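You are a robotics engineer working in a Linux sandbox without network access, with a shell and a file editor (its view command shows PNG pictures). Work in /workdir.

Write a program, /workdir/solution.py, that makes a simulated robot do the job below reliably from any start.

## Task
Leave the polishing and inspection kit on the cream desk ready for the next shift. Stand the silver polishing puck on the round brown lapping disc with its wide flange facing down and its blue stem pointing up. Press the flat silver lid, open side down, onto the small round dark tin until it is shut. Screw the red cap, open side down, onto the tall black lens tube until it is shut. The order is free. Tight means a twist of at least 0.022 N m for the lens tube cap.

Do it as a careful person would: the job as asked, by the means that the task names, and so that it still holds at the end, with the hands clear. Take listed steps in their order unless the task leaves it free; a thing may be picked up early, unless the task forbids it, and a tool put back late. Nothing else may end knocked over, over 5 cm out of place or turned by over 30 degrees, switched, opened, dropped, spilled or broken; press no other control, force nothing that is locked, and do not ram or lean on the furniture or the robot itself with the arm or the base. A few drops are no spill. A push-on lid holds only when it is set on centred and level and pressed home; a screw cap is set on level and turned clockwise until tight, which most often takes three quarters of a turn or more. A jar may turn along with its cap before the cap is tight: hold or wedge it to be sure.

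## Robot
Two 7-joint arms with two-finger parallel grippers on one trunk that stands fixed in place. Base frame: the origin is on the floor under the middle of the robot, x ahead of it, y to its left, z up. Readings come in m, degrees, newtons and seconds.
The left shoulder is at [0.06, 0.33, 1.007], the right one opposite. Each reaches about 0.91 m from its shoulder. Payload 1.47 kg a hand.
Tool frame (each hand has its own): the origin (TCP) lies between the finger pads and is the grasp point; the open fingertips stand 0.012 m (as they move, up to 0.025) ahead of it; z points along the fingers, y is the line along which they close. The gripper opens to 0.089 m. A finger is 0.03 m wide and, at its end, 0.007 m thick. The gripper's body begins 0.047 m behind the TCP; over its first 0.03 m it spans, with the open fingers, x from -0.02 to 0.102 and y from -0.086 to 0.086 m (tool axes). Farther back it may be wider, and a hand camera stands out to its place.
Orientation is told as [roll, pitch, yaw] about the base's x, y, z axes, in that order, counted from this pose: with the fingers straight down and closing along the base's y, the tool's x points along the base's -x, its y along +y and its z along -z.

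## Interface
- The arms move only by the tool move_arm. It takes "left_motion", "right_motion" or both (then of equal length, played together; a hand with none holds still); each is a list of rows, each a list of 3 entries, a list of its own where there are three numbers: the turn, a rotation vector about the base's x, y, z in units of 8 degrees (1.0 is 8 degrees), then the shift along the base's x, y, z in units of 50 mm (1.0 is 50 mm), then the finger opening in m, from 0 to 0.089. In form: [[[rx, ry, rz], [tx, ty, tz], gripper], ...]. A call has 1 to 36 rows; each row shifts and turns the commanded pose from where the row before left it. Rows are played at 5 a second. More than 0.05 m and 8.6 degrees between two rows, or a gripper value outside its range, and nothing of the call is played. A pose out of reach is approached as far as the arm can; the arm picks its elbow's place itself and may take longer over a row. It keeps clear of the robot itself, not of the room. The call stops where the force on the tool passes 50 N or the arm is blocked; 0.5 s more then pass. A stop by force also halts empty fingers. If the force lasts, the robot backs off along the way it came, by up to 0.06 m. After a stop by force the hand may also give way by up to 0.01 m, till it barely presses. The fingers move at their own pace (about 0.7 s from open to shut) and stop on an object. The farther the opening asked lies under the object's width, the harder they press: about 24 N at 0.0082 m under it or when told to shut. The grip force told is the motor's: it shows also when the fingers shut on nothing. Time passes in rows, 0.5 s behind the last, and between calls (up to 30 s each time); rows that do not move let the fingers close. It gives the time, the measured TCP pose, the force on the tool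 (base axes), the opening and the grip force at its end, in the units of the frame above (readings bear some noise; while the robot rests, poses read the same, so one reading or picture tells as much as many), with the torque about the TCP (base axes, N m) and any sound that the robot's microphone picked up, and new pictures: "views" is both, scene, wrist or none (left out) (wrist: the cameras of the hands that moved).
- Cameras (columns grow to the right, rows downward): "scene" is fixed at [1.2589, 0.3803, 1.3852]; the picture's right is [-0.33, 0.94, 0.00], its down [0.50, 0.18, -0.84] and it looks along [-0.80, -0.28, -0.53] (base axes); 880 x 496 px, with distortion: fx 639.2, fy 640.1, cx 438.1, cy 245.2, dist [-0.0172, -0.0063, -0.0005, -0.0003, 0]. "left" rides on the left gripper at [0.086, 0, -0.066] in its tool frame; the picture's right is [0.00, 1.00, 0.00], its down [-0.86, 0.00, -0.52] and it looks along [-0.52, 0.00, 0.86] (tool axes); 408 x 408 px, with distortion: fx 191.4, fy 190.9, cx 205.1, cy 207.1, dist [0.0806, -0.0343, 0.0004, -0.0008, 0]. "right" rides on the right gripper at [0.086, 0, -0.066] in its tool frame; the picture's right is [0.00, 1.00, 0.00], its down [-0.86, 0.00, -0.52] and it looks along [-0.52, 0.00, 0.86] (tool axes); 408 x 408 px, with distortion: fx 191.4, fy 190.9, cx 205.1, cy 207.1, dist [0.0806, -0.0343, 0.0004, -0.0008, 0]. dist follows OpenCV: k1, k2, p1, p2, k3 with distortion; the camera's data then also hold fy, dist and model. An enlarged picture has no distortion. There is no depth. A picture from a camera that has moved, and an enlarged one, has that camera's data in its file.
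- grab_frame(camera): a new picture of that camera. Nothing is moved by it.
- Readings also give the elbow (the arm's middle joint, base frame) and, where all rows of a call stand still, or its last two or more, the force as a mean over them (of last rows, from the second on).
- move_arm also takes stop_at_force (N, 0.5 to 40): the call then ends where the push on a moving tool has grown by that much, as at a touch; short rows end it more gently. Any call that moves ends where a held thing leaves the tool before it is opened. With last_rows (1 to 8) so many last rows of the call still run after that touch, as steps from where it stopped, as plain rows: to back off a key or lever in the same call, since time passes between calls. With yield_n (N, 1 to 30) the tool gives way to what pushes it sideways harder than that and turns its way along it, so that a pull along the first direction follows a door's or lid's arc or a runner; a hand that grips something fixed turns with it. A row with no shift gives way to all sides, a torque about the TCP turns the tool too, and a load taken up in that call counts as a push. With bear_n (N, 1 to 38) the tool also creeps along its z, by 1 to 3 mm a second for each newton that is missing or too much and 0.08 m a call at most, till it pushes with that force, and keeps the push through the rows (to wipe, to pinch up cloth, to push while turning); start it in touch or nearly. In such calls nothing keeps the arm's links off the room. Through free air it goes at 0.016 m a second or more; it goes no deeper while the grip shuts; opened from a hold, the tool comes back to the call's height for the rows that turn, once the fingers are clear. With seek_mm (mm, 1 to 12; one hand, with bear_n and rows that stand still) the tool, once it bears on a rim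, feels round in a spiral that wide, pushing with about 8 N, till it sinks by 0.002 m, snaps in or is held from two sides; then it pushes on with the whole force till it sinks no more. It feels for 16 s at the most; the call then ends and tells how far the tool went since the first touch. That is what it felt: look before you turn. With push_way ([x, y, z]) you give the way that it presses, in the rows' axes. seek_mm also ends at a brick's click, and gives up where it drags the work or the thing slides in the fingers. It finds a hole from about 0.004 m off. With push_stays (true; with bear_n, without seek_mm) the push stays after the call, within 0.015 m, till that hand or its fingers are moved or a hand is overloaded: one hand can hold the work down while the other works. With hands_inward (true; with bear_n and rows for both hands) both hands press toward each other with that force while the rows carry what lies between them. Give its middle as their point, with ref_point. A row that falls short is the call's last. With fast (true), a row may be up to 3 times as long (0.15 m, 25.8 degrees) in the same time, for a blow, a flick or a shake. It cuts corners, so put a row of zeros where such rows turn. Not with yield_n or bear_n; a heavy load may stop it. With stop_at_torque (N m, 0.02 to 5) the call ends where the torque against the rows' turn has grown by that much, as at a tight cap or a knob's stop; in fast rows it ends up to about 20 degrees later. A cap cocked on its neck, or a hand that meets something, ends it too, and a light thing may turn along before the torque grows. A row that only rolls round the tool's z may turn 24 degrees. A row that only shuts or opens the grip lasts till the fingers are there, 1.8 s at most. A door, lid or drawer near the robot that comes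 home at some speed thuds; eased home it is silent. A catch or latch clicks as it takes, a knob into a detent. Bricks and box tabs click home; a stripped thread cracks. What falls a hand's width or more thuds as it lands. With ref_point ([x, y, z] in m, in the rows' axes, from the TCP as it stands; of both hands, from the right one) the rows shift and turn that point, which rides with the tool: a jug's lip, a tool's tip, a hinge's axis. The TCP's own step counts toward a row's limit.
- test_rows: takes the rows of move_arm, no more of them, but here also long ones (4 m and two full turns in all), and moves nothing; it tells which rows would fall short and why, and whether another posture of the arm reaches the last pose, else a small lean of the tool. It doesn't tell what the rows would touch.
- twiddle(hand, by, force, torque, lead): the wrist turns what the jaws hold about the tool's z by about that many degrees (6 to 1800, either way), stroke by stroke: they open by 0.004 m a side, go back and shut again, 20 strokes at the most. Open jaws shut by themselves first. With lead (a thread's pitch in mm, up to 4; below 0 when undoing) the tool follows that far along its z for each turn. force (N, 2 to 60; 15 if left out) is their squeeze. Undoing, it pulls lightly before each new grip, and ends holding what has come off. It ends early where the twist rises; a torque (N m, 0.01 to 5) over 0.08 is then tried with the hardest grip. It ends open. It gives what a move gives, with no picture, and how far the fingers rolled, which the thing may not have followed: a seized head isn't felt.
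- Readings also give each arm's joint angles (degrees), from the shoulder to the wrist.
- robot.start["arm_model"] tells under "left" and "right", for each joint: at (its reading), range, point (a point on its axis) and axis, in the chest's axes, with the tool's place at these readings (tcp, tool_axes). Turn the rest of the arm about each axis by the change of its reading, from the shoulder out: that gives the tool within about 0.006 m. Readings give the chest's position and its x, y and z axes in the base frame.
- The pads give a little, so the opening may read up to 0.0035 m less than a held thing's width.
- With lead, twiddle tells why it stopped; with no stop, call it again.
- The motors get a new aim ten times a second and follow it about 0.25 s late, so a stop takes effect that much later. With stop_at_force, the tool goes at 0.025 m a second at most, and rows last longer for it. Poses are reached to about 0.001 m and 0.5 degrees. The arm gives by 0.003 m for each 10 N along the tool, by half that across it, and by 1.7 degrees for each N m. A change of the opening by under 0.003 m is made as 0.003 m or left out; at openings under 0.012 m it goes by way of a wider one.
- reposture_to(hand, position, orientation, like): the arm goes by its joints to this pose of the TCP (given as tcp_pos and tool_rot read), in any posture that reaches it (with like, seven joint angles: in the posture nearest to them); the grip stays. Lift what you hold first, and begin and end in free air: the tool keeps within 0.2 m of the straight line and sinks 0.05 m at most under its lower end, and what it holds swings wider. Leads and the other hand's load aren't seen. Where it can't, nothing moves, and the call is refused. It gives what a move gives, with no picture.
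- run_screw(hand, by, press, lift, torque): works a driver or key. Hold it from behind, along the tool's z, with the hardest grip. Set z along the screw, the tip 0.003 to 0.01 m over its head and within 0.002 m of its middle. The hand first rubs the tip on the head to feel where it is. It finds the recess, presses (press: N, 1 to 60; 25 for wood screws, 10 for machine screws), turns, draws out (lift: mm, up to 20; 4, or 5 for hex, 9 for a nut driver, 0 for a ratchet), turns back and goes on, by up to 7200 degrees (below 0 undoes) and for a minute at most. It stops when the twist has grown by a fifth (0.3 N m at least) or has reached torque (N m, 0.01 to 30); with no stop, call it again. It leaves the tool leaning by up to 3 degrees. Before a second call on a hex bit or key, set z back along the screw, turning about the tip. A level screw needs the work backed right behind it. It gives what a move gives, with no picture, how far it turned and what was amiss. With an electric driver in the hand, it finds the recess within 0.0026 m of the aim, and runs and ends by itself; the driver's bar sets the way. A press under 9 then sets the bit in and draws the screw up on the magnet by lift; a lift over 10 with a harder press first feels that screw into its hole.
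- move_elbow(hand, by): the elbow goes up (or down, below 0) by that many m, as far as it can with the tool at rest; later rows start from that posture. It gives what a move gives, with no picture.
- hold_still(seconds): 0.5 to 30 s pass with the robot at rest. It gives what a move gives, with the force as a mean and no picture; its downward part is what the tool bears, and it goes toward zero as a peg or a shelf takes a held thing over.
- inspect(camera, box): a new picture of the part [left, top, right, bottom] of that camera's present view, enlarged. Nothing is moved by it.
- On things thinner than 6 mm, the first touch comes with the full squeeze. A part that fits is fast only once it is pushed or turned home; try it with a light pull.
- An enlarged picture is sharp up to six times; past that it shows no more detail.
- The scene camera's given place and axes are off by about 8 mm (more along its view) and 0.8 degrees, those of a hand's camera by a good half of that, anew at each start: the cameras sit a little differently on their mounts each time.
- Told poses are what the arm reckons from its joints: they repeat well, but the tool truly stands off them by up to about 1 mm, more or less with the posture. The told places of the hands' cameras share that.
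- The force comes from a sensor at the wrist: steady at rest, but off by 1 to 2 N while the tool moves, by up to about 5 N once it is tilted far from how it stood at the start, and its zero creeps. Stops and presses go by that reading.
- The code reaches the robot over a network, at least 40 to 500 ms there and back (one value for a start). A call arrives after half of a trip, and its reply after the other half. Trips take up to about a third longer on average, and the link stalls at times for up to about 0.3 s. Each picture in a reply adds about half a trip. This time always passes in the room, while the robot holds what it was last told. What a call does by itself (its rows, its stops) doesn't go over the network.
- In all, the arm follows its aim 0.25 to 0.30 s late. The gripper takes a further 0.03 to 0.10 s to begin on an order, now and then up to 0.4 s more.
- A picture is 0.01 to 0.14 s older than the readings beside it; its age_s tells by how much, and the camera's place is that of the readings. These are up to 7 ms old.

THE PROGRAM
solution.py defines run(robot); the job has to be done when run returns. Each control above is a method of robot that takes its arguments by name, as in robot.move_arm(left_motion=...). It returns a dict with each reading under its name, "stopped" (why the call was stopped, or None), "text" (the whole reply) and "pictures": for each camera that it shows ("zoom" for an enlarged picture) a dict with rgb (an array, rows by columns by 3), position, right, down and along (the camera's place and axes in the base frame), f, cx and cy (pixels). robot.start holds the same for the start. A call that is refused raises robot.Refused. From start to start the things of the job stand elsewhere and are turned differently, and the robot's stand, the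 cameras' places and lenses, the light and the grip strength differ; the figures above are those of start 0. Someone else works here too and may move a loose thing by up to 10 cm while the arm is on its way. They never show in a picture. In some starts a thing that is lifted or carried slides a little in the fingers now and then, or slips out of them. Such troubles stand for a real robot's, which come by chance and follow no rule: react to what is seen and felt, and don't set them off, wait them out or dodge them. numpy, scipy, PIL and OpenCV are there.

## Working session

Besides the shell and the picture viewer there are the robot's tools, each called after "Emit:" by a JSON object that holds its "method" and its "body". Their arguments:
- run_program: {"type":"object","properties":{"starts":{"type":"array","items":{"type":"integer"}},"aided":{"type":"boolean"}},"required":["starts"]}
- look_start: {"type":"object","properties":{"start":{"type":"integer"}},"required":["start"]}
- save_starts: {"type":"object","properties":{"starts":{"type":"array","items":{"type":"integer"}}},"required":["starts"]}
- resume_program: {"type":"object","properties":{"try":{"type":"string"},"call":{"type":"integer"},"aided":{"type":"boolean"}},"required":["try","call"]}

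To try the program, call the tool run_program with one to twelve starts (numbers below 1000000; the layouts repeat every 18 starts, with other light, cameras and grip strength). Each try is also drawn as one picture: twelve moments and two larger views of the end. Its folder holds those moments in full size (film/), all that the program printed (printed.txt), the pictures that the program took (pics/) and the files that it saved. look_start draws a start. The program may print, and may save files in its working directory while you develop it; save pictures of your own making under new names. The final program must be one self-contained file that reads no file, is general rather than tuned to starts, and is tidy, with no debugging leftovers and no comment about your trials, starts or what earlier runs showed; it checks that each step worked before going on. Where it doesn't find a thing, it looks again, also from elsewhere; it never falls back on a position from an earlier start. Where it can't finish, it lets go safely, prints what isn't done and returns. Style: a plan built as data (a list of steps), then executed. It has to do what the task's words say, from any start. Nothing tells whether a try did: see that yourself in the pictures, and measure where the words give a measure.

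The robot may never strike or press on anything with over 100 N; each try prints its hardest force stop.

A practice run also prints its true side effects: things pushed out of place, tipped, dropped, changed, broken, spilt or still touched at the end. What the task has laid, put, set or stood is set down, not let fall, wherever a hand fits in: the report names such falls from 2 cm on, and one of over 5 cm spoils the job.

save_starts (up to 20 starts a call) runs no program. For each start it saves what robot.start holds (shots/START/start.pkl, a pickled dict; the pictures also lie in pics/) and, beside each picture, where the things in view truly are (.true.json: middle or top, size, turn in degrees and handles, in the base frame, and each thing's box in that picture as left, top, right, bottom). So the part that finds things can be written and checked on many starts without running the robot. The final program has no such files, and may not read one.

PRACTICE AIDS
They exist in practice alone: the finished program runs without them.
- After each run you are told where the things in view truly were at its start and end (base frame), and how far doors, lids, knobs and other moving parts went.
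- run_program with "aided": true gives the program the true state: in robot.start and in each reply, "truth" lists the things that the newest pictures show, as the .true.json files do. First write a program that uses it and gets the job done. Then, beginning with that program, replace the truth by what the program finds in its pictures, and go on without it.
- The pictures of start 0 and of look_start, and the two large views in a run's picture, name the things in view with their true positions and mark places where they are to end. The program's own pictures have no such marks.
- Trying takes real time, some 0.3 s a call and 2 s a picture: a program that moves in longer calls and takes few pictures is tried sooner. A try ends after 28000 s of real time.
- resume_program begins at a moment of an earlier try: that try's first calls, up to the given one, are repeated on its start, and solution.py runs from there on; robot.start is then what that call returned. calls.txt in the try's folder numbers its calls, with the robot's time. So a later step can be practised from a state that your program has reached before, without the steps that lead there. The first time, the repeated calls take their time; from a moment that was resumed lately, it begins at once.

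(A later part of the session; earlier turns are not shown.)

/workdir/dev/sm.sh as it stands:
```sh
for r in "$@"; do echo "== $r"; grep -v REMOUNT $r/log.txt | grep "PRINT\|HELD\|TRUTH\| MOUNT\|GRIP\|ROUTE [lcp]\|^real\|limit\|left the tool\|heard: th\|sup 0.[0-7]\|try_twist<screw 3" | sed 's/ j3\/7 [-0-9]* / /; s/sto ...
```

Emit:
{"method": "run_program", "body": {"starts": [55,56,57,58,59,61,63,65,66,68,70,72], "aided": true}}

```text
start 55: the program ran to its end; ended at 489 s after 216 calls; force stops 0; side effects: none; picture: runs/024_start55/film.png
truly, at the start (base frame, m): polishing puck middle [0.784, 0.145, 0.771], turned -16.0 degrees; lapping disc middle [0.6, 0.134, 0.752], turned 26.0 degrees; gel tin middle [0.629, -0.114, 0.758], turned -2.0 degrees; extra long lens tube middle [0.53, -0.153, 0.8], turned 148.0 degrees; spare lamp supply current dial middle [0.444, 0.863, 0.848], turned to 0.0 degrees (shut 0.0, open 180.0); mounted lens middle [0.6, 0.503, 0.756], turned -90.0 degrees; lens tube cap middle [0.627, -0.35, 0.756], turned -90.0 degrees; gel tin lid middle [0.637, -0.17, 0.752], turned -90.0 degrees; stereo microscope power button middle [0.633, 0.433, 0.778], slid to -0.0 (shut 0.0, open 0.002); spare amplifier middle [0.62, 0.89, 1.03], turned -108.0 degrees; microscope head middle [0.762, 0.363, 1.02], slid to 0.0238 (shut 0.0, open 0.024); microscope zoom knob middle [0.786, 0.41, 1.01], turned to 0.0 degrees (shut 0.0, open 120.0); lens case middle [0.712, -0.441, 0.761], turned -90.0 degrees
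truly, at the end (base frame, m): polishing puck middle [0.6, 0.133, 0.775], turned -21.0 degrees; lapping disc middle [0.6, 0.134, 0.752], turned 26.0 degrees; gel tin middle [0.628, -0.115, 0.758], turned -2.0 degrees; extra long lens tube middle [0.531, -0.155, 0.8], turned 142.0 degrees; mounted lens middle [0.6, 0.503, 0.756], turned -90.0 degrees; microscope head middle [0.762, 0.363, 1.02], slid to 0.0238 (shut 0.0, open 0.024); microscope zoom knob middle [0.786, 0.41, 1.01], turned to 0.0 degrees (shut 0.0, open 120.0); lens tube cap middle [0.531, -0.155, 0.856], turned -74.0 degrees; parts box middle [0.729, -0.562, 0.8], turned -96.0 degrees; lens case middle [0.712, -0.441, 0.761], turned -90.0 degrees
truly, parts that move: spare lamp supply current dial turns from 0 (shut) to 180 (open) degrees: 0 at the start, 0 to 0 on the way, 0 at the end; stereo microscope power button slides from 0 (shut) to 2 (open) mm: -0 at the start, -0 to -0 on the way, -0 at the end; microscope head slides from 0 (shut) to 24 (open) mm: 23.8 at the start, 23.8 to 23.8 on the way, 23.8 at the end; microscope zoom knob turns from 0 (shut) to 120 (open) degrees: 0 at the start, 0 to 0 on the way, 0 at the end; microscope focus knob turns from 0 (shut) to 300 (open) degrees: 297.5 at the start, 297.5 to 297.5 on the way, 297.5 at the end
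done: press the lid onto the tin
done: screw the cap onto the lens tube
done: stand the puck on the lapping disc

start 56: the program ran to its end; ended at 454 s after 264 calls; force stops 0; side effects: none; picture: runs/024_start56/film.png
truly, at the start (base frame, m): polishing puck middle [0.849, -0.042, 0.771], turned -38.0 degrees; lapping disc middle [0.702, 0.092, 0.752], turned 6.0 degrees; gel tin middle [0.652, -0.096, 0.758], turned 34.0 degrees; extra long lens tube middle [0.598, -0.381, 0.8], turned 85.0 degrees; lens tube cap middle [0.691, -0.4, 0.756], turned -90.0 degrees; gel tin lid middle [0.701, -0.22, 0.752], turned -90.0 degrees
truly, at the end (base frame, m): polishing puck middle [0.701, 0.091, 0.775], turned 3.0 degrees; lapping disc middle [0.702, 0.092, 0.752], turned 6.0 degrees; gel tin middle [0.651, -0.096, 0.758], turned 34.0 degrees; extra long lens tube middle [0.6, -0.372, 0.8], turned 75.0 degrees; lens tube cap middle [0.6, -0.372, 0.856], turned -101.0 degrees; mounted lens middle [0.65, 0.453, 0.756], turned -90.0 degrees; spare lamp supply current dial middle [0.494, 0.813, 0.848], turned to 0.0 degrees (shut 0.0, open 180.0); spare amplifier middle [0.67, 0.84, 1.03], turned -108.0 degrees; microscope head middle [0.812, 0.313, 1.02], slid to 0.0238 (shut 0.0, open 0.024)
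truly, parts that move: microscope head slides from 0 (shut) to 24 (open) mm: 23.8 at the start, 23.8 to 23.8 on the way, 23.8 at the end; stereo microscope power button slides from 0 (shut) to 2 (open) mm: -0 at the start, -0 to -0 on the way, -0 at the end; microscope zoom knob turns from 0 (shut) to 120 (open) degrees: 0 at the start, 0 to 0 on the way, 0 at the end; spare lamp supply current dial turns from 0 (shut) to 180 (open) degrees: 0 at the start, 0 to 0 on the way, 0 at the end; microscope focus knob turns from 0 (shut) to 300 (open) degrees: 297.5 at the start, 297.5 to 297.5 on the way, 297.5 at the end
done: press the lid onto the tin
done: screw the cap onto the lens tube
trouble while trying to stand the puck on the lapping disc: the puck slipped out of the fingers
done: stand the puck on the lapping disc

start 57: the program ran to its end; ended at 461 s after 271 calls; force stops 0; side effects: none; picture: runs/024_start57/film.png
truly, at the start (base frame, m): polishing puck middle [0.844, 0.125, 0.771], turned 77.0 degrees; lapping disc middle [0.653, 0.105, 0.752], turned -77.0 degrees; gel tin middle [0.641, -0.021, 0.758], turned 30.0 degrees; extra long lens tube middle [0.682, -0.524, 0.8], turned 70.0 degrees; mounted lens middle [0.6, 0.453, 0.756], turned -90.0 degrees; lens tube cap middle [0.52, -0.4, 0.756], turned -90.0 degrees; stereo microscope power button middle [0.633, 0.383, 0.778], slid to -0.0 (shut 0.0, open 0.002); spare amplifier middle [0.62, 0.84, 1.03], turned -108.0 degrees; gel tin lid middle [0.53, -0.22, 0.752], turned -90.0 degrees; microscope zoom knob middle [0.786, 0.36, 1.01], turned to 0.0 degrees (shut 0.0, open 120.0); microscope head middle [0.762, 0.313, 1.02], slid to 0.0238 (shut 0.0, open 0.024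); spare lamp supply middle [0.62, 0.84, 0.85], turned -108.0 degrees; lens case middle [0.605, -0.491, 0.761], turned -90.0 degrees; parts box middle [0.622, -0.612, 0.8], turned -96.0 degrees; parts box middle [0.71, -0.2, 0.775], turned -90.0 degrees; stereo microscope middle [0.766, 0.313, 0.916], turned -90.0 degrees
truly, at the end (base frame, m): polishing puck middle [0.654, 0.104, 0.775], turned 63.0 degrees; lapping disc middle [0.653, 0.105, 0.752], turned -77.0 degrees; gel tin middle [0.642, -0.023, 0.758], turned 30.0 degrees; extra long lens tube middle [0.687, -0.525, 0.8], turned 33.0 degrees; lens tube cap middle [0.687, -0.525, 0.856], turned -113.0 degrees; parts box middle [0.622, -0.612, 0.8], turned -96.0 degrees; lens case middle [0.605, -0.491, 0.761], turned -90.0 degrees; mounted lens middle [0.6, 0.453, 0.756], turned -90.0 degrees; microscope head middle [0.762, 0.313, 1.02], slid to 0.0238 (shut 0.0, open 0.024); microscope zoom knob middle [0.786, 0.36, 1.01], turned to 0.0 degrees (shut 0.0, open 120.0); spare amplifier middle [0.62, 0.84, 1.03], turned -108.0 degrees
truly, parts that move: stereo microscope power button slides from 0 (shut) to 2 (open) mm: -0 at the start, -0 to -0 on the way, -0 at the end; microscope zoom knob turns from 0 (shut) to 120 (open) degrees: 0 at the start, 0 to 0 on the way, 0 at the end; microscope head slides from 0 (shut) to 24 (open) mm: 23.8 at the start, 23.8 to 23.8 on the way, 23.8 at the end; microscope focus knob turns from 0 (shut) to 300 (open) degrees: 297.5 at the start, 297.5 to 297.5 on the way, 297.5 at the end
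done: press the lid onto the tin
done: screw the cap onto the lens tube
trouble while trying to stand the puck on the lapping disc: the puck slipped out of the fingers
done: stand the puck on the lapping disc

start 58: the program ran to its end; ended at 455 s after 217 calls; force stops 0; side effects: none; picture: runs/024_start58/film.png
truly, at the start (base frame, m): polishing puck middle [0.717, 0.125, 0.771], turned -87.0 degrees; lapping disc middle [0.589, 0.081, 0.752], turned -34.0 degrees; gel tin middle [0.64, -0.051, 0.758], turned -68.0 degrees; extra long lens tube middle [0.693, -0.203, 0.8], turned -117.0 degrees; lens tube cap middle [0.57, -0.235, 0.756], turned -90.0 degrees; gel tin lid middle [0.58, -0.055, 0.752], turned -90.0 degrees; lens case middle [0.655, -0.326, 0.761], turned -90.0 degrees; parts box middle [0.76, -0.035, 0.775], turned -90.0 degrees; parts box middle [0.672, -0.447, 0.8], turned -96.0 degrees; stereo microscope power button middle [0.633, 0.433, 0.778], slid to -0.0 (shut 0.0, open 0.002); stereo microscope middle [0.766, 0.363, 0.916], turned -90.0 degrees; microscope focus knob middle [0.866, 0.325, 0.9], turned to 297.5 degrees (shut 0.0, open 300.0)
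truly, at the end (base frame, m): polishing puck middle [0.589, 0.081, 0.775], turned -56.0 degrees; lapping disc middle [0.589, 0.081, 0.752], turned -34.0 degrees; gel tin middle [0.641, -0.051, 0.758], turned -68.0 degrees; extra long lens tube middle [0.693, -0.2, 0.8], turned -134.0 degrees; mounted lens middle [0.6, 0.503, 0.756], turned -90.0 degrees; microscope head middle [0.762, 0.363, 1.02], slid to 0.0238 (shut 0.0, open 0.024); parts box middle [0.672, -0.447, 0.8], turned -96.0 degrees; microscope zoom knob middle [0.786, 0.41, 1.01], turned to 0.0 degrees (shut 0.0, open 120.0); lens case middle [0.655, -0.326, 0.761], turned -90.0 degrees
truly, parts that move: stereo microscope power button slides from 0 (shut) to 2 (open) mm: -0 at the start, -0 to -0 on the way, -0 at the end; microscope focus knob turns from 0 (shut) to 300 (open) degrees: 297.5 at the start, 297.5 to 297.5 on the way, 297.5 at the end; microscope head slides from 0 (shut) to 24 (open) mm: 23.8 at the start, 23.8 to 23.8 on the way, 23.8 at the end; microscope zoom knob turns from 0 (shut) to 120 (open) degrees: 0 at the start, 0 to 0 on the way, 0 at the end
done: press the lid onto the tin
done: screw the cap onto the lens tube
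done: stand the puck on the lapping disc

start 59: the program ran to its end; ended at 411 s after 210 calls; force stops 0; side effects: none; picture: runs/024_start59/film.png
truly, at the start (base frame, m): polishing puck middle [0.699, 0.179, 0.771], turned 76.0 degrees; lapping disc middle [0.569, 0.187, 0.752], turned 92.0 degrees; gel tin middle [0.562, 0.07, 0.758], turned -73.0 degrees; extra long lens tube middle [0.57, -0.186, 0.8], turned -76.0 degrees; spare amplifier middle [0.62, 0.89, 1.03], turned -108.0 degrees; lens tube cap middle [0.57, -0.251, 0.756], turned -90.0 degrees; spare lamp supply current dial middle [0.444, 0.863, 0.848], turned to 0.0 degrees (shut 0.0, open 180.0); gel tin lid middle [0.58, -0.071, 0.752], turned -90.0 degrees; spare piezo box middle [0.62, 0.97, 1.15], turned -108.0 degrees; spare lamp supply middle [0.62, 0.89, 0.85], turned -108.0 degrees; lens case middle [0.655, -0.342, 0.761], turned -90.0 degrees; mounted lens middle [0.6, 0.503, 0.756], turned -90.0 degrees; stereo microscope power button middle [0.633, 0.433, 0.778], slid to -0.0 (shut 0.0, open 0.002); microscope head middle [0.762, 0.363, 1.02], slid to 0.0238 (shut 0.0, open 0.024); parts box middle [0.672, -0.463, 0.8], turned -96.0 degrees
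truly, at the end (base frame, m): polishing puck middle [0.569, 0.185, 0.775], turned 124.0 degrees; lapping disc middle [0.569, 0.187, 0.752], turned 92.0 degrees; gel tin middle [0.561, 0.069, 0.758], turned -74.0 degrees; extra long lens tube middle [0.57, -0.19, 0.8], turned -95.0 degrees; mounted lens middle [0.6, 0.503, 0.756], turned -90.0 degrees; microscope head middle [0.762, 0.363, 1.02], slid to 0.0238 (shut 0.0, open 0.024); parts box middle [0.672, -0.463, 0.8], turned -96.0 degrees; microscope zoom knob middle [0.786, 0.41, 1.01], turned to 0.0 degrees (shut 0.0, open 120.0); lens tube cap middle [0.57, -0.19, 0.856], turned -29.0 degrees; lens case middle [0.655, -0.342, 0.761], turned -90.0 degrees
truly, parts that move: spare lamp supply current dial turns from 0 (shut) to 180 (open) degrees: 0 at the start, 0 to 0 on the way, 0 at the end; stereo microscope power button slides from 0 (shut) to 2 (open) mm: -0 at the start, -0 to -0 on the way, -0 at the end; microscope head slides from 0 (shut) to 24 (open) mm: 23.8 at the start, 23.8 to 23.8 on the way, 23.8 at the end; microscope zoom knob turns from 0 (shut) to 120 (open) degrees: 0 at the start, 0 to 0 on the way, 0 at the end; microscope focus knob turns from 0 (shut) to 300 (open) degrees: 297.5 at the start, 297.5 to 297.5 on the way, 297.5 at the end
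done: press the lid onto the tin
done: screw the cap onto the lens tube
done: stand the puck on the lapping disc

start 61: the program ran to its end; ended at 621 s after 268 calls; force stops 0; side effects: none; picture: runs/024_start61/film.png
truly, at the start (base frame, m): polishing puck middle [0.553, 0.066, 0.771], turned -107.0 degrees; lapping disc middle [0.68, 0.154, 0.752], turned 154.0 degrees; gel tin middle [0.646, -0.031, 0.758], turned -56.0 degrees; extra long lens tube middle [0.542, -0.047, 0.8], turned 70.0 degrees; lens tube cap middle [0.57, -0.27, 0.756], turned -90.0 degrees; lens case middle [0.655, -0.361, 0.761], turned -90.0 degrees; gel tin lid middle [0.58, -0.09, 0.752], turned -90.0 degrees; parts box middle [0.672, -0.481, 0.8], turned -96.0 degrees; microscope head middle [0.762, 0.363, 1.02], slid to 0.0238 (shut 0.0, open 0.024); stereo microscope power button middle [0.633, 0.433, 0.778], slid to -0.0 (shut 0.0, open 0.002); parts box middle [0.76, -0.07, 0.775], turned -90.0 degrees; microscope zoom knob middle [0.786, 0.41, 1.01], turned to 0.0 degrees (shut 0.0, open 120.0); stereo microscope middle [0.766, 0.363, 0.916], turned -90.0 degrees; mounted lens middle [0.6, 0.503, 0.756], turned -90.0 degrees; hex driver middle [0.868, -0.426, 0.761], turned -95.0 degrees
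truly, at the end (base frame, m): polishing puck middle [0.68, 0.153, 0.775], turned -100.0 degrees; lapping disc middle [0.68, 0.154, 0.752], turned 154.0 degrees; gel tin middle [0.647, -0.032, 0.758], turned -56.0 degrees; extra long lens tube middle [0.543, -0.049, 0.8], turned 51.0 degrees; mounted lens middle [0.6, 0.503, 0.756], turned -90.0 degrees; microscope head middle [0.762, 0.363, 1.02], slid to 0.0238 (shut 0.0, open 0.024); parts box middle [0.672, -0.481, 0.8], turned -96.0 degrees; microscope zoom knob middle [0.786, 0.41, 1.01], turned to 0.0 degrees (shut 0.0, open 120.0); lens case middle [0.655, -0.361, 0.761], turned -90.0 degrees
truly, parts that move: microscope head slides from 0 (shut) to 24 (open) mm: 23.8 at the start, 23.8 to 23.8 on the way, 23.8 at the end; stereo microscope power button slides from 0 (shut) to 2 (open) mm: -0 at the start, -0 to -0 on the way, -0 at the end; microscope zoom knob turns from 0 (shut) to 120 (open) degrees: 0 at the start, 0 to 0 on the way, 0 at the end
trouble while trying to press the lid onto the tin: the lid slipped out of the fingers
done: screw the cap onto the lens tube
done: stand the puck on the lapping disc
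done: press the lid onto the tin

start 63: the program ran to its end; ended at 405 s after 215 calls; force stops 0; side effects: none; picture: runs/024_start63/film.png
truly, at the start (base frame, m): polishing puck middle [0.618, 0.178, 0.771], turned -87.0 degrees; lapping disc middle [0.547, 0.27, 0.752], turned -84.0 degrees; gel tin middle [0.583, 0.118, 0.758], turned 99.0 degrees; extra long lens tube middle [0.63, -0.147, 0.8], turned -19.0 degrees; lens tube cap middle [0.57, -0.313, 0.756], turned -90.0 degrees; gel tin lid middle [0.58, -0.133, 0.752], turned -90.0 degrees; microscope head middle [0.762, 0.363, 1.02], slid to 0.0238 (shut 0.0, open 0.024); stereo microscope power button middle [0.633, 0.433, 0.778], slid to -0.0 (shut 0.0, open 0.002); lens case middle [0.655, -0.403, 0.761], turned -90.0 degrees
truly, at the end (base frame, m): polishing puck middle [0.546, 0.269, 0.775], turned 0.0 degrees; lapping disc middle [0.547, 0.27, 0.752], turned -84.0 degrees; gel tin middle [0.583, 0.117, 0.758], turned 99.0 degrees; extra long lens tube middle [0.629, -0.147, 0.8], turned -28.0 degrees; mounted lens middle [0.6, 0.503, 0.756], turned -90.0 degrees; microscope head middle [0.762, 0.363, 1.02], slid to 0.0238 (shut 0.0, open 0.024); microscope zoom knob middle [0.786, 0.41, 1.01], turned to 0.0 degrees (shut 0.0, open 120.0); lens case middle [0.655, -0.403, 0.761], turned -90.0 degrees
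truly, parts that move: microscope head slides from 0 (shut) to 24 (open) mm: 23.8 at the start, 23.8 to 23.8 on the way, 23.8 at the end; stereo microscope power button slides from 0 (shut) to 2 (open) mm: -0 at the start, -0 to -0 on the way, -0 at the end; microscope zoom knob turns from 0 (shut) to 120 (open) degrees: 0 at the start, 0 to 0 on the way, 0 at the end; microscope focus knob turns from 0 (shut) to 300 (open) degrees: 297.5 at the start, 297.5 to 297.5 on the way, 297.5 at the end
done: press the lid onto the tin
done: screw the cap onto the lens tube
done: stand the puck on the lapping disc

start 65: the program ran to its end; ended at 452 s after 210 calls; force stops 0; side effects: none; picture: runs/024_start65/film.png
truly, at the start (base frame, m): polishing puck middle [0.653, 0.17, 0.771], turned -6.0 degrees; lapping disc middle [0.788, 0.181, 0.752], turned 12.0 degrees; gel tin middle [0.6, 0.001, 0.758], turned -29.0 degrees; extra long lens tube middle [0.52, -0.156, 0.8], turned -99.0 degrees; spare lamp supply current dial middle [0.444, 0.863, 0.848], turned to 0.0 degrees (shut 0.0, open 180.0); mounted lens middle [0.6, 0.503, 0.756], turned -90.0 degrees; gel tin lid middle [0.636, -0.17, 0.752], turned -90.0 degrees; lens tube cap middle [0.626, -0.35, 0.756], turned -90.0 degrees; spare amplifier middle [0.62, 0.89, 1.03], turned -108.0 degrees; stereo microscope power button middle [0.633, 0.433, 0.778], slid to -0.0 (shut 0.0, open 0.002); microscope head middle [0.762, 0.363, 1.02], slid to 0.0238 (shut 0.0, open 0.024); microscope zoom knob middle [0.786, 0.41, 1.01], turned to 0.0 degrees (shut 0.0, open 120.0)
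truly, at the end (base frame, m): polishing puck middle [0.789, 0.181, 0.775], turned -3.0 degrees; lapping disc middle [0.788, 0.181, 0.752], turned 12.0 degrees; gel tin middle [0.6, 0.001, 0.758], turned -28.0 degrees; extra long lens tube middle [0.525, -0.163, 0.8], turned -104.0 degrees; mounted lens middle [0.6, 0.503, 0.756], turned -90.0 degrees; microscope head middle [0.762, 0.363, 1.02], slid to 0.0238 (shut 0.0, open 0.024); microscope zoom knob middle [0.786, 0.41, 1.01], turned to 0.0 degrees (shut 0.0, open 120.0); lens tube cap middle [0.525, -0.163, 0.856], turned -70.0 degrees; parts box middle [0.728, -0.562, 0.8], turned -96.0 degrees; lens case middle [0.711, -0.441, 0.761], turned -90.0 degrees
truly, parts that move: spare lamp supply current dial turns from 0 (shut) to 180 (open) degrees: 0 at the start, 0 to 0 on the way, 0 at the end; stereo microscope power button slides from 0 (shut) to 2 (open) mm: -0 at the start, -0 to -0 on the way, -0 at the end; microscope head slides from 0 (shut) to 24 (open) mm: 23.8 at the start, 23.8 to 23.8 on the way, 23.8 at the end; microscope zoom knob turns from 0 (shut) to 120 (open) degrees: 0 at the start, 0 to 0 on the way, 0 at the end; microscope focus knob turns from 0 (shut) to 300 (open) degrees: 297.5 at the start, 297.5 to 297.5 on the way, 297.5 at the end
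done: press the lid onto the tin
done: screw the cap onto the lens tube
done: stand the puck on the lapping disc

start 66: the program ran to its end; ended at 550 s after 306 calls; force stops 0; side effects: none; picture: runs/024_start66/film.png
truly, at the start (base frame, m): polishing puck middle [0.694, 0.179, 0.771], turned 157.0 degrees; lapping disc middle [0.566, 0.105, 0.752], turned 73.0 degrees; gel tin middle [0.656, -0.234, 0.758], turned -154.0 degrees; extra long lens tube middle [0.555, -0.168, 0.8], turned 78.0 degrees; microscope head middle [0.762, 0.363, 1.02], slid to 0.0238 (shut 0.0, open 0.024); lens tube cap middle [0.57, -0.273, 0.756], turned -90.0 degrees; stereo microscope power button middle [0.633, 0.433, 0.778], slid to -0.0 (shut 0.0, open 0.002); stereo microscope middle [0.766, 0.363, 0.916], turned -90.0 degrees; lens case middle [0.655, -0.364, 0.761], turned -90.0 degrees; microscope focus knob middle [0.866, 0.325, 0.9], turned to 297.5 degrees (shut 0.0, open 300.0); gel tin lid middle [0.58, -0.093, 0.752], turned -90.0 degrees; parts box middle [0.672, -0.484, 0.8], turned -96.0 degrees; mounted lens middle [0.6, 0.503, 0.756], turned -90.0 degrees; parts box middle [0.76, -0.073, 0.775], turned -90.0 degrees
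truly, at the end (base frame, m): polishing puck middle [0.566, 0.105, 0.775], turned 153.0 degrees; lapping disc middle [0.566, 0.105, 0.752], turned 73.0 degrees; gel tin middle [0.656, -0.234, 0.758], turned -154.0 degrees; extra long lens tube middle [0.556, -0.165, 0.8], turned 67.0 degrees; mounted lens middle [0.6, 0.503, 0.756], turned -90.0 degrees; microscope head middle [0.762, 0.363, 1.02], slid to 0.0238 (shut 0.0, open 0.024); parts box middle [0.672, -0.484, 0.8], turned -96.0 degrees; microscope zoom knob middle [0.786, 0.41, 1.01], turned to 0.0 degrees (shut 0.0, open 120.0); lens tube cap middle [0.556, -0.165, 0.856], turned -57.0 degrees; lens case middle [0.655, -0.364, 0.761], turned -90.0 degrees
truly, parts that move: microscope head slides from 0 (shut) to 24 (open) mm: 23.8 at the start, 23.8 to 23.8 on the way, 23.8 at the end; stereo microscope power button slides from 0 (shut) to 2 (open) mm: -0 at the start, -0 to -0 on the way, -0 at the end; microscope focus knob turns from 0 (shut) to 300 (open) degrees: 297.5 at the start, 297.5 to 297.5 on the way, 297.5 at the end; microscope zoom knob turns from 0 (shut) to 120 (open) degrees: 0 at the start, 0 to 0 on the way, 0 at the end
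done: press the lid onto the tin
trouble while trying to screw the cap onto the lens tube: the cap slipped out of the fingers
trouble while trying to stand the puck on the lapping disc: the puck is not where it was expected
done: screw the cap onto the lens tube
done: stand the puck on the lapping disc

start 68: the program ran to its end; ended at 450 s after 257 calls; force stops 0; side effects: none; picture: runs/024_start68/film.png
truly, at the start (base frame, m): polishing puck middle [0.586, 0.3, 0.771], turned -7.0 degrees; lapping disc middle [0.675, 0.165, 0.752], turned 123.0 degrees; gel tin middle [0.545, 0.062, 0.758], turned -105.0 degrees; extra long lens tube middle [0.729, -0.329, 0.8], turned -145.0 degrees; lens tube cap middle [0.57, -0.239, 0.756], turned -90.0 degrees; gel tin lid middle [0.58, -0.059, 0.752], turned -90.0 degrees; microscope head middle [0.762, 0.363, 1.02], slid to 0.0238 (shut 0.0, open 0.024); lens case middle [0.655, -0.33, 0.761], turned -90.0 degrees; stereo microscope power button middle [0.633, 0.433, 0.778], slid to -0.0 (shut 0.0, open 0.002); parts box middle [0.76, -0.039, 0.775], turned -90.0 degrees; parts box middle [0.672, -0.451, 0.8], turned -96.0 degrees
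truly, at the end (base frame, m): polishing puck middle [0.675, 0.165, 0.775], turned -15.0 degrees; lapping disc middle [0.675, 0.165, 0.752], turned 123.0 degrees; gel tin middle [0.547, 0.061, 0.758], turned -105.0 degrees; extra long lens tube middle [0.729, -0.328, 0.8], turned -157.0 degrees; mounted lens middle [0.6, 0.503, 0.756], turned -90.0 degrees; microscope head middle [0.762, 0.363, 1.02], slid to 0.0238 (shut 0.0, open 0.024); parts box middle [0.672, -0.451, 0.8], turned -96.0 degrees; microscope zoom knob middle [0.786, 0.41, 1.01], turned to 0.0 degrees (shut 0.0, open 120.0); lens tube cap middle [0.729, -0.328, 0.856], turned -112.0 degrees; lens case middle [0.655, -0.33, 0.761], turned -90.0 degrees
truly, parts that move: microscope head slides from 0 (shut) to 24 (open) mm: 23.8 at the start, 23.8 to 23.8 on the way, 23.8 at the end; stereo microscope power button slides from 0 (shut) to 2 (open) mm: -0 at the start, -0 to -0 on the way, -0 at the end; microscope zoom knob turns from 0 (shut) to 120 (open) degrees: 0 at the start, 0 to 0 on the way, 0 at the end; microscope focus knob turns from 0 (shut) to 300 (open) degrees: 297.5 at the start, 297.5 to 297.5 on the way, 297.5 at the end
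done: press the lid onto the tin
done: screw the cap onto the lens tube
trouble while trying to stand the puck on the lapping disc: the puck is not where it was expected
done: stand the puck on the lapping disc

start 70: the program ran to its end; ended at 1881 s after 1161 calls; force stops 0; side effects: capped tube/cap tipped; capped tube was pushed out of place; picture: runs/024_start70/film.png
truly, at the start (base frame, m): polishing puck middle [0.753, 0.151, 0.771], turned -35.0 degrees; lapping disc middle [0.635, 0.129, 0.752], turned -5.0 degrees; gel tin middle [0.627, -0.006, 0.758], turned 171.0 degrees; extra long lens tube middle [0.544, -0.163, 0.8], turned -109.0 degrees; spare lamp supply current dial middle [0.444, 0.863, 0.848], turned to 0.0 degrees (shut 0.0, open 180.0); spare amplifier middle [0.62, 0.89, 1.03], turned -108.0 degrees; mounted lens middle [0.6, 0.503, 0.756], turned -90.0 degrees; spare lamp supply middle [0.62, 0.89, 0.85], turned -108.0 degrees; lens tube cap middle [0.57, -0.28, 0.756], turned -90.0 degrees; stereo microscope power button middle [0.633, 0.433, 0.778], slid to -0.0 (shut 0.0, open 0.002); gel tin lid middle [0.58, -0.1, 0.752], turned -90.0 degrees; lens case middle [0.655, -0.371, 0.761], turned -90.0 degrees; microscope head middle [0.762, 0.363, 1.02], slid to 0.0238 (shut 0.0, open 0.024); parts box middle [0.672, -0.492, 0.8], turned -96.0 degrees
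truly, at the end (base frame, m): polishing puck middle [0.637, 0.129, 0.775], turned -47.0 degrees; lapping disc middle [0.635, 0.129, 0.752], turned -5.0 degrees; gel tin middle [0.627, -0.005, 0.758], turned 171.0 degrees; extra long lens tube middle [0.553, -0.091, 0.8], turned 168.0 degrees; mounted lens middle [0.6, 0.503, 0.756], turned -90.0 degrees; microscope head middle [0.762, 0.363, 1.02], slid to 0.0238 (shut 0.0, open 0.024); parts box middle [0.672, -0.492, 0.8], turned -96.0 degrees; microscope zoom knob middle [0.786, 0.41, 1.01], turned to 0.0 degrees (shut 0.0, open 120.0); lens case middle [0.655, -0.371, 0.761], turned -90.0 degrees
truly, parts that move: spare lamp supply current dial turns from 0 (shut) to 180 (open) degrees: 0 at the start, 0 to 0 on the way, 0 at the end; stereo microscope power button slides from 0 (shut) to 2 (open) mm: -0 at the start, -0 to -0 on the way, -0 at the end; microscope head slides from 0 (shut) to 24 (open) mm: 23.8 at the start, 23.8 to 23.8 on the way, 23.8 at the end; microscope zoom knob turns from 0 (shut) to 120 (open) degrees: 0 at the start, 0 to 0 on the way, 0 at the end; microscope focus knob turns from 0 (shut) to 300 (open) degrees: 297.5 at the start, 297.5 to 297.5 on the way, 297.5 at the end
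done: press the lid onto the tin
trouble while trying to screw the cap onto the lens tube: the cap slipped out of the fingers
done: stand the puck on the lapping disc
trouble while trying to screw the cap onto the lens tube: the cap does not come tight
trouble while trying to screw the cap onto the lens tube: the cap is not where it was expected
trouble while trying to screw the cap onto the lens tube: the cap slipped out of the fingers
trouble while trying to screw the cap onto the lens tube: the cap slipped out of the fingers
trouble while trying to screw the cap onto the lens tube: the cap does not seat on the tube
trouble while trying to screw the cap onto the lens tube: the cap does not come tight
trouble while trying to screw the cap onto the lens tube: the cap does not seat on the tube
not done: screw the cap onto the lens tube

start 72: the program ran to its end; ended at 505 s after 267 calls; force stops 0; side effects: none; picture: runs/024_start72/film.png
truly, at the start (base frame, m): polishing puck middle [0.727, 0.172, 0.771], turned 160.0 degrees; lapping disc middle [0.556, 0.165, 0.752], turned 98.0 degrees; gel tin middle [0.657, 0.057, 0.758], turned -41.0 degrees; extra long lens tube middle [0.599, -0.352, 0.8], turned -142.0 degrees; lens tube cap middle [0.515, -0.35, 0.756], turned -90.0 degrees; gel tin lid middle [0.525, -0.17, 0.752], turned -90.0 degrees; mounted lens middle [0.6, 0.503, 0.756], turned -90.0 degrees; lens case middle [0.6, -0.441, 0.761], turned -90.0 degrees; stereo microscope power button middle [0.633, 0.433, 0.778], slid to -0.0 (shut 0.0, open 0.002); spare lamp supply current dial middle [0.444, 0.863, 0.848], turned to 0.0 degrees (shut 0.0, open 180.0); microscope head middle [0.762, 0.363, 1.02], slid to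 0.0238 (shut 0.0, open 0.024); parts box middle [0.705, -0.15, 0.775], turned -90.0 degrees; microscope zoom knob middle [0.786, 0.41, 1.01], turned to 0.0 degrees (shut 0.0, open 120.0); spare amplifier middle [0.62, 0.89, 1.03], turned -108.0 degrees; parts box middle [0.617, -0.562, 0.8], turned -96.0 degrees
truly, at the end (base frame, m): polishing puck middle [0.556, 0.164, 0.775], turned 161.0 degrees; lapping disc middle [0.556, 0.165, 0.752], turned 98.0 degrees; gel tin middle [0.658, 0.057, 0.758], turned -40.0 degrees; extra long lens tube middle [0.604, -0.351, 0.8], turned -175.0 degrees; lens tube cap middle [0.604, -0.351, 0.856], turned 18.0 degrees; parts box middle [0.617, -0.562, 0.8], turned -96.0 degrees; lens case middle [0.6, -0.441, 0.761], turned -90.0 degrees; mounted lens middle [0.6, 0.503, 0.756], turned -90.0 degrees; microscope head middle [0.762, 0.363, 1.02], slid to 0.0238 (shut 0.0, open 0.024); microscope zoom knob middle [0.786, 0.41, 1.01], turned to 0.0 degrees (shut 0.0, open 120.0)
truly, parts that move: stereo microscope power button slides from 0 (shut) to 2 (open) mm: -0 at the start, -0 to -0 on the way, -0 at the end; spare lamp supply current dial turns from 0 (shut) to 180 (open) degrees: 0 at the start, 0 to 0 on the way, 0 at the end; microscope head slides from 0 (shut) to 24 (open) mm: 23.8 at the start, 23.8 to 23.8 on the way, 23.8 at the end; microscope zoom knob turns from 0 (shut) to 120 (open) degrees: 0 at the start, 0 to 0 on the way, 0 at the end; microscope focus knob turns from 0 (shut) to 300 (open) degrees: 297.5 at the start, 297.5 to 297.5 on the way, 297.5 at the end
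done: press the lid onto the tin
done: screw the cap onto the lens tube
trouble while trying to stand the puck on the lapping disc: the puck is not where it was expected
done: stand the puck on the lapping disc
```

```bash
cd /workdir && sh dev/sm.sh runs/024_start61 runs/024_start66 ; grep -n "slipped" runs/024_start{61,66,70}/log.txt; grep -n "HELD\|TRUTH" runs/024_start70/log.txt | head -40 | cut -c1-140
```

```text
== runs/024_start61
FIT 2 disc [685.46 150.28 745.45] d [-0.1 -6.7 -1.6] sup 0.79 true [0.68, 0.154] 0.75 0|FIT 3 disc [687.41 151.83 746.96] d [1.9 -1.8 0.7] sup 0.72 true [0.68, 0.154] 0.75 0|FIT 4 disc [681.76 157.93 745.02] d [-4.4 4.9 -1.5] sup 0.76 true [0.68, 0.154] 0.75 0|z754.0|z751.4|z754.0|z751.4|GRIP lid left [-28.6 -5.0] room 12.1|ROUTE lid +20  (0)|HELD lid [1.7 2.9 -46.3]|TROUBLE press: the lid slipped out of the fingers|GRIP cap right [6.9 0.0] room 40.0|HELD cap [-0.1 -0.0 -1.2] tilt 1|HELD cap [-0.7 -0.5 -3.6]|GRIP cap right [30.3 0.0] room 10.6|HELD cap [-1.6 -0.3 0.7]|HELD cap [-1.2 0.4 -0.7]|TWIST 0.03|DONE screw|GRIP puck left [-28.1 0.0] room 34.0|HELD puck [-0.1 0.7 -1.0]|GRIP puck left [-16.0 0.0] room 36.1|DONE stand|GRIP lid left [-11.8 -5.0] room 11.0|HELD lid [0.7 1.4 -1.3]|GRIP lid left [-21.8 -5.0] room 6.0|DONE press|real 1490 cpu 80|
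== runs/024_start66
FIT 3 disc [563.30 105.45 751.79] d [0.3 -0.5 -2.1] sup 0.79 true [0.566, 0.105] 0.75 0|FIT 5 disc [566.51 101.60 752.30] d [3.2 -3.4 -0.7] sup 0.78 true [0.566, 0.105] 0.75 0|z752.4|z750.8|z752.4|z750.8|GRIP lid right [34.7 0.0] room 18.6|ROUTE lid +0 via (0)|HELD lid [-0.5 0.1 0.2]|GRIP lid right [69.2 0.0] room 8.0|DONE press|GRIP cap right [-23.3 0.0] room 28.1|HELD cap [1.7 0.6 -85.0]|TROUBLE screw: the cap slipped out of the fingers|GRIP puck left [36.8 0.0] room 26.7|TRUTH puck [0.694, 0.179, 0.771] [0.697, 0.162, 0.771]|TRUTH puck [0.697, 0.162, 0.771] [0.704, 0.125, 0.771]|FIT 18 puck [703.26 176.82 750.15] d [8.3 -3.9 -0.1] sup 0.11 true [0.704, 0.125] 0.75 0|TRUTH puck [0.704, 0.125, 0.771] [0.706, 0.117, 0.771]|FIT 19 puck [714.88 160.82 750.58] d [20.0 -19.9 0.3] sup 0.02 true [0.706, 0.117] 0.75 0|TROUBLE stand: the puck is not where it was expected|GRIP cap right [-23.3 0.0] room 27.3|HELD cap [-0.3 0.3 0.7]|GRIP cap right [18.2 0.0] room 10.6|HELD cap [-0.6 -0.6 0.3]|HELD cap [-0.9 0.1 -0.8]|TWIST 0.08|DONE screw|GRIP puck left [-18.0 0.0] room 34.8|ROUTE puck +20  (1)|HELD puck [0.9 -0.8 -0.5]|GRIP puck left [-23.9 0.0] room 36.0|DONE stand|real 1464 cpu 89|
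runs/024_start61/log.txt:108:PRINT trouble while trying to press the lid onto the tin: the lid slipped out of the fingers
runs/024_start66/log.txt:144:PRINT trouble while trying to screw the cap onto the lens tube: the cap slipped out of the fingers
runs/024_start70/log.txt:138:PRINT trouble while trying to screw the cap onto the lens tube: the cap slipped out of the fingers
runs/024_start70/log.txt:355:PRINT trouble while trying to screw the cap onto the lens tube: the cap slipped out of the fingers
runs/024_start70/log.txt:396:PRINT trouble while trying to screw the cap onto the lens tube: the cap slipped out of the fingers
101:   HELD lid [-1.3 -0.5 -0.6] tilt 0
136:   HELD cap [10.1 -25.6 -123.8] tilt 0
171:   HELD puck [1.0 0.6 -1.1] tilt 0
175:   HELD puck [0.6 0.2 -3.1] tilt 0
200:   HELD cap [-1.5 -0.4 0.4] tilt 0
206:   TRUTH tube [0.544, -0.163, 0.8] [0.539, -0.159, 0.801] tilt 5
208:   TRUTH tube [0.539, -0.159, 0.801] [0.538, -0.156, 0.8] tilt 2
221:   HELD cap [0.2 0.1 -1.8] tilt 1
234:   HELD cap [-0.0 0.1 -1.8] tilt 0
247:   HELD cap [-0.6 0.6 -2.0] tilt 0
260:   HELD cap [0.3 0.3 -1.7] tilt 0
273:   HELD cap [-0.1 0.6 -1.9] tilt 1
279:   TRUTH cap [0.554, -0.153, 0.856] [0.68, -0.304, 0.756] tilt 180
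353:   HELD cap [6.7 -30.6 -122.9] tilt 180
394:   HELD cap [-0.1 -0.3 -71.5] tilt 180
433:   HELD cap [-0.5 -0.8 -0.0] tilt 180
449:   HELD cap [0.1 -0.1 -1.8] tilt 180
461:   HELD cap [-0.6 -0.8 -2.0] tilt 179
479:   HELD cap [0.3 0.7 -1.8] tilt 180
491:   HELD cap [-0.3 -0.8 -1.9] tilt 180
507:   HELD cap [0.8 0.5 -2.1] tilt 180
520:   HELD cap [-0.4 -0.5 -1.3] tilt 179
536:   HELD cap [-0.2 0.9 -1.9] tilt 180
548:   HELD cap [-0.4 -0.4 -2.2] tilt 179
589:   HELD cap [0.4 -0.1 -1.9] tilt 180
601:   HELD cap [-0.4 -0.5 -2.1] tilt 179
619:   HELD cap [0.2 -0.1 -1.9] tilt 180
632:   HELD cap [-0.1 0.1 -1.9] tilt 180
646:   HELD cap [-0.1 0.2 -2.0] tilt 180
659:   HELD cap [-0.3 -0.2 -1.5] tilt 180
679:   HELD cap [0.2 0.5 -1.9] tilt 180
692:   HELD cap [0.3 -0.1 -1.9] tilt 180
706:   HELD cap [-0.9 0.1 -1.5] tilt 180
722:   HELD cap [-0.4 0.9 -1.8] tilt 180
735:   HELD cap [-0.0 0.6 -1.9] tilt 180
752:   HELD cap [-0.0 0.5 -1.9] tilt 180
765:   HELD cap [0.6 -0.0 -1.8] tilt 180
779:   HELD cap [-0.3 0.2 -2.1] tilt 179
791:   HELD cap [-0.4 -0.4 -2.1] tilt 180
807:   HELD cap [0.1 0.4 -1.7] tilt 180
```

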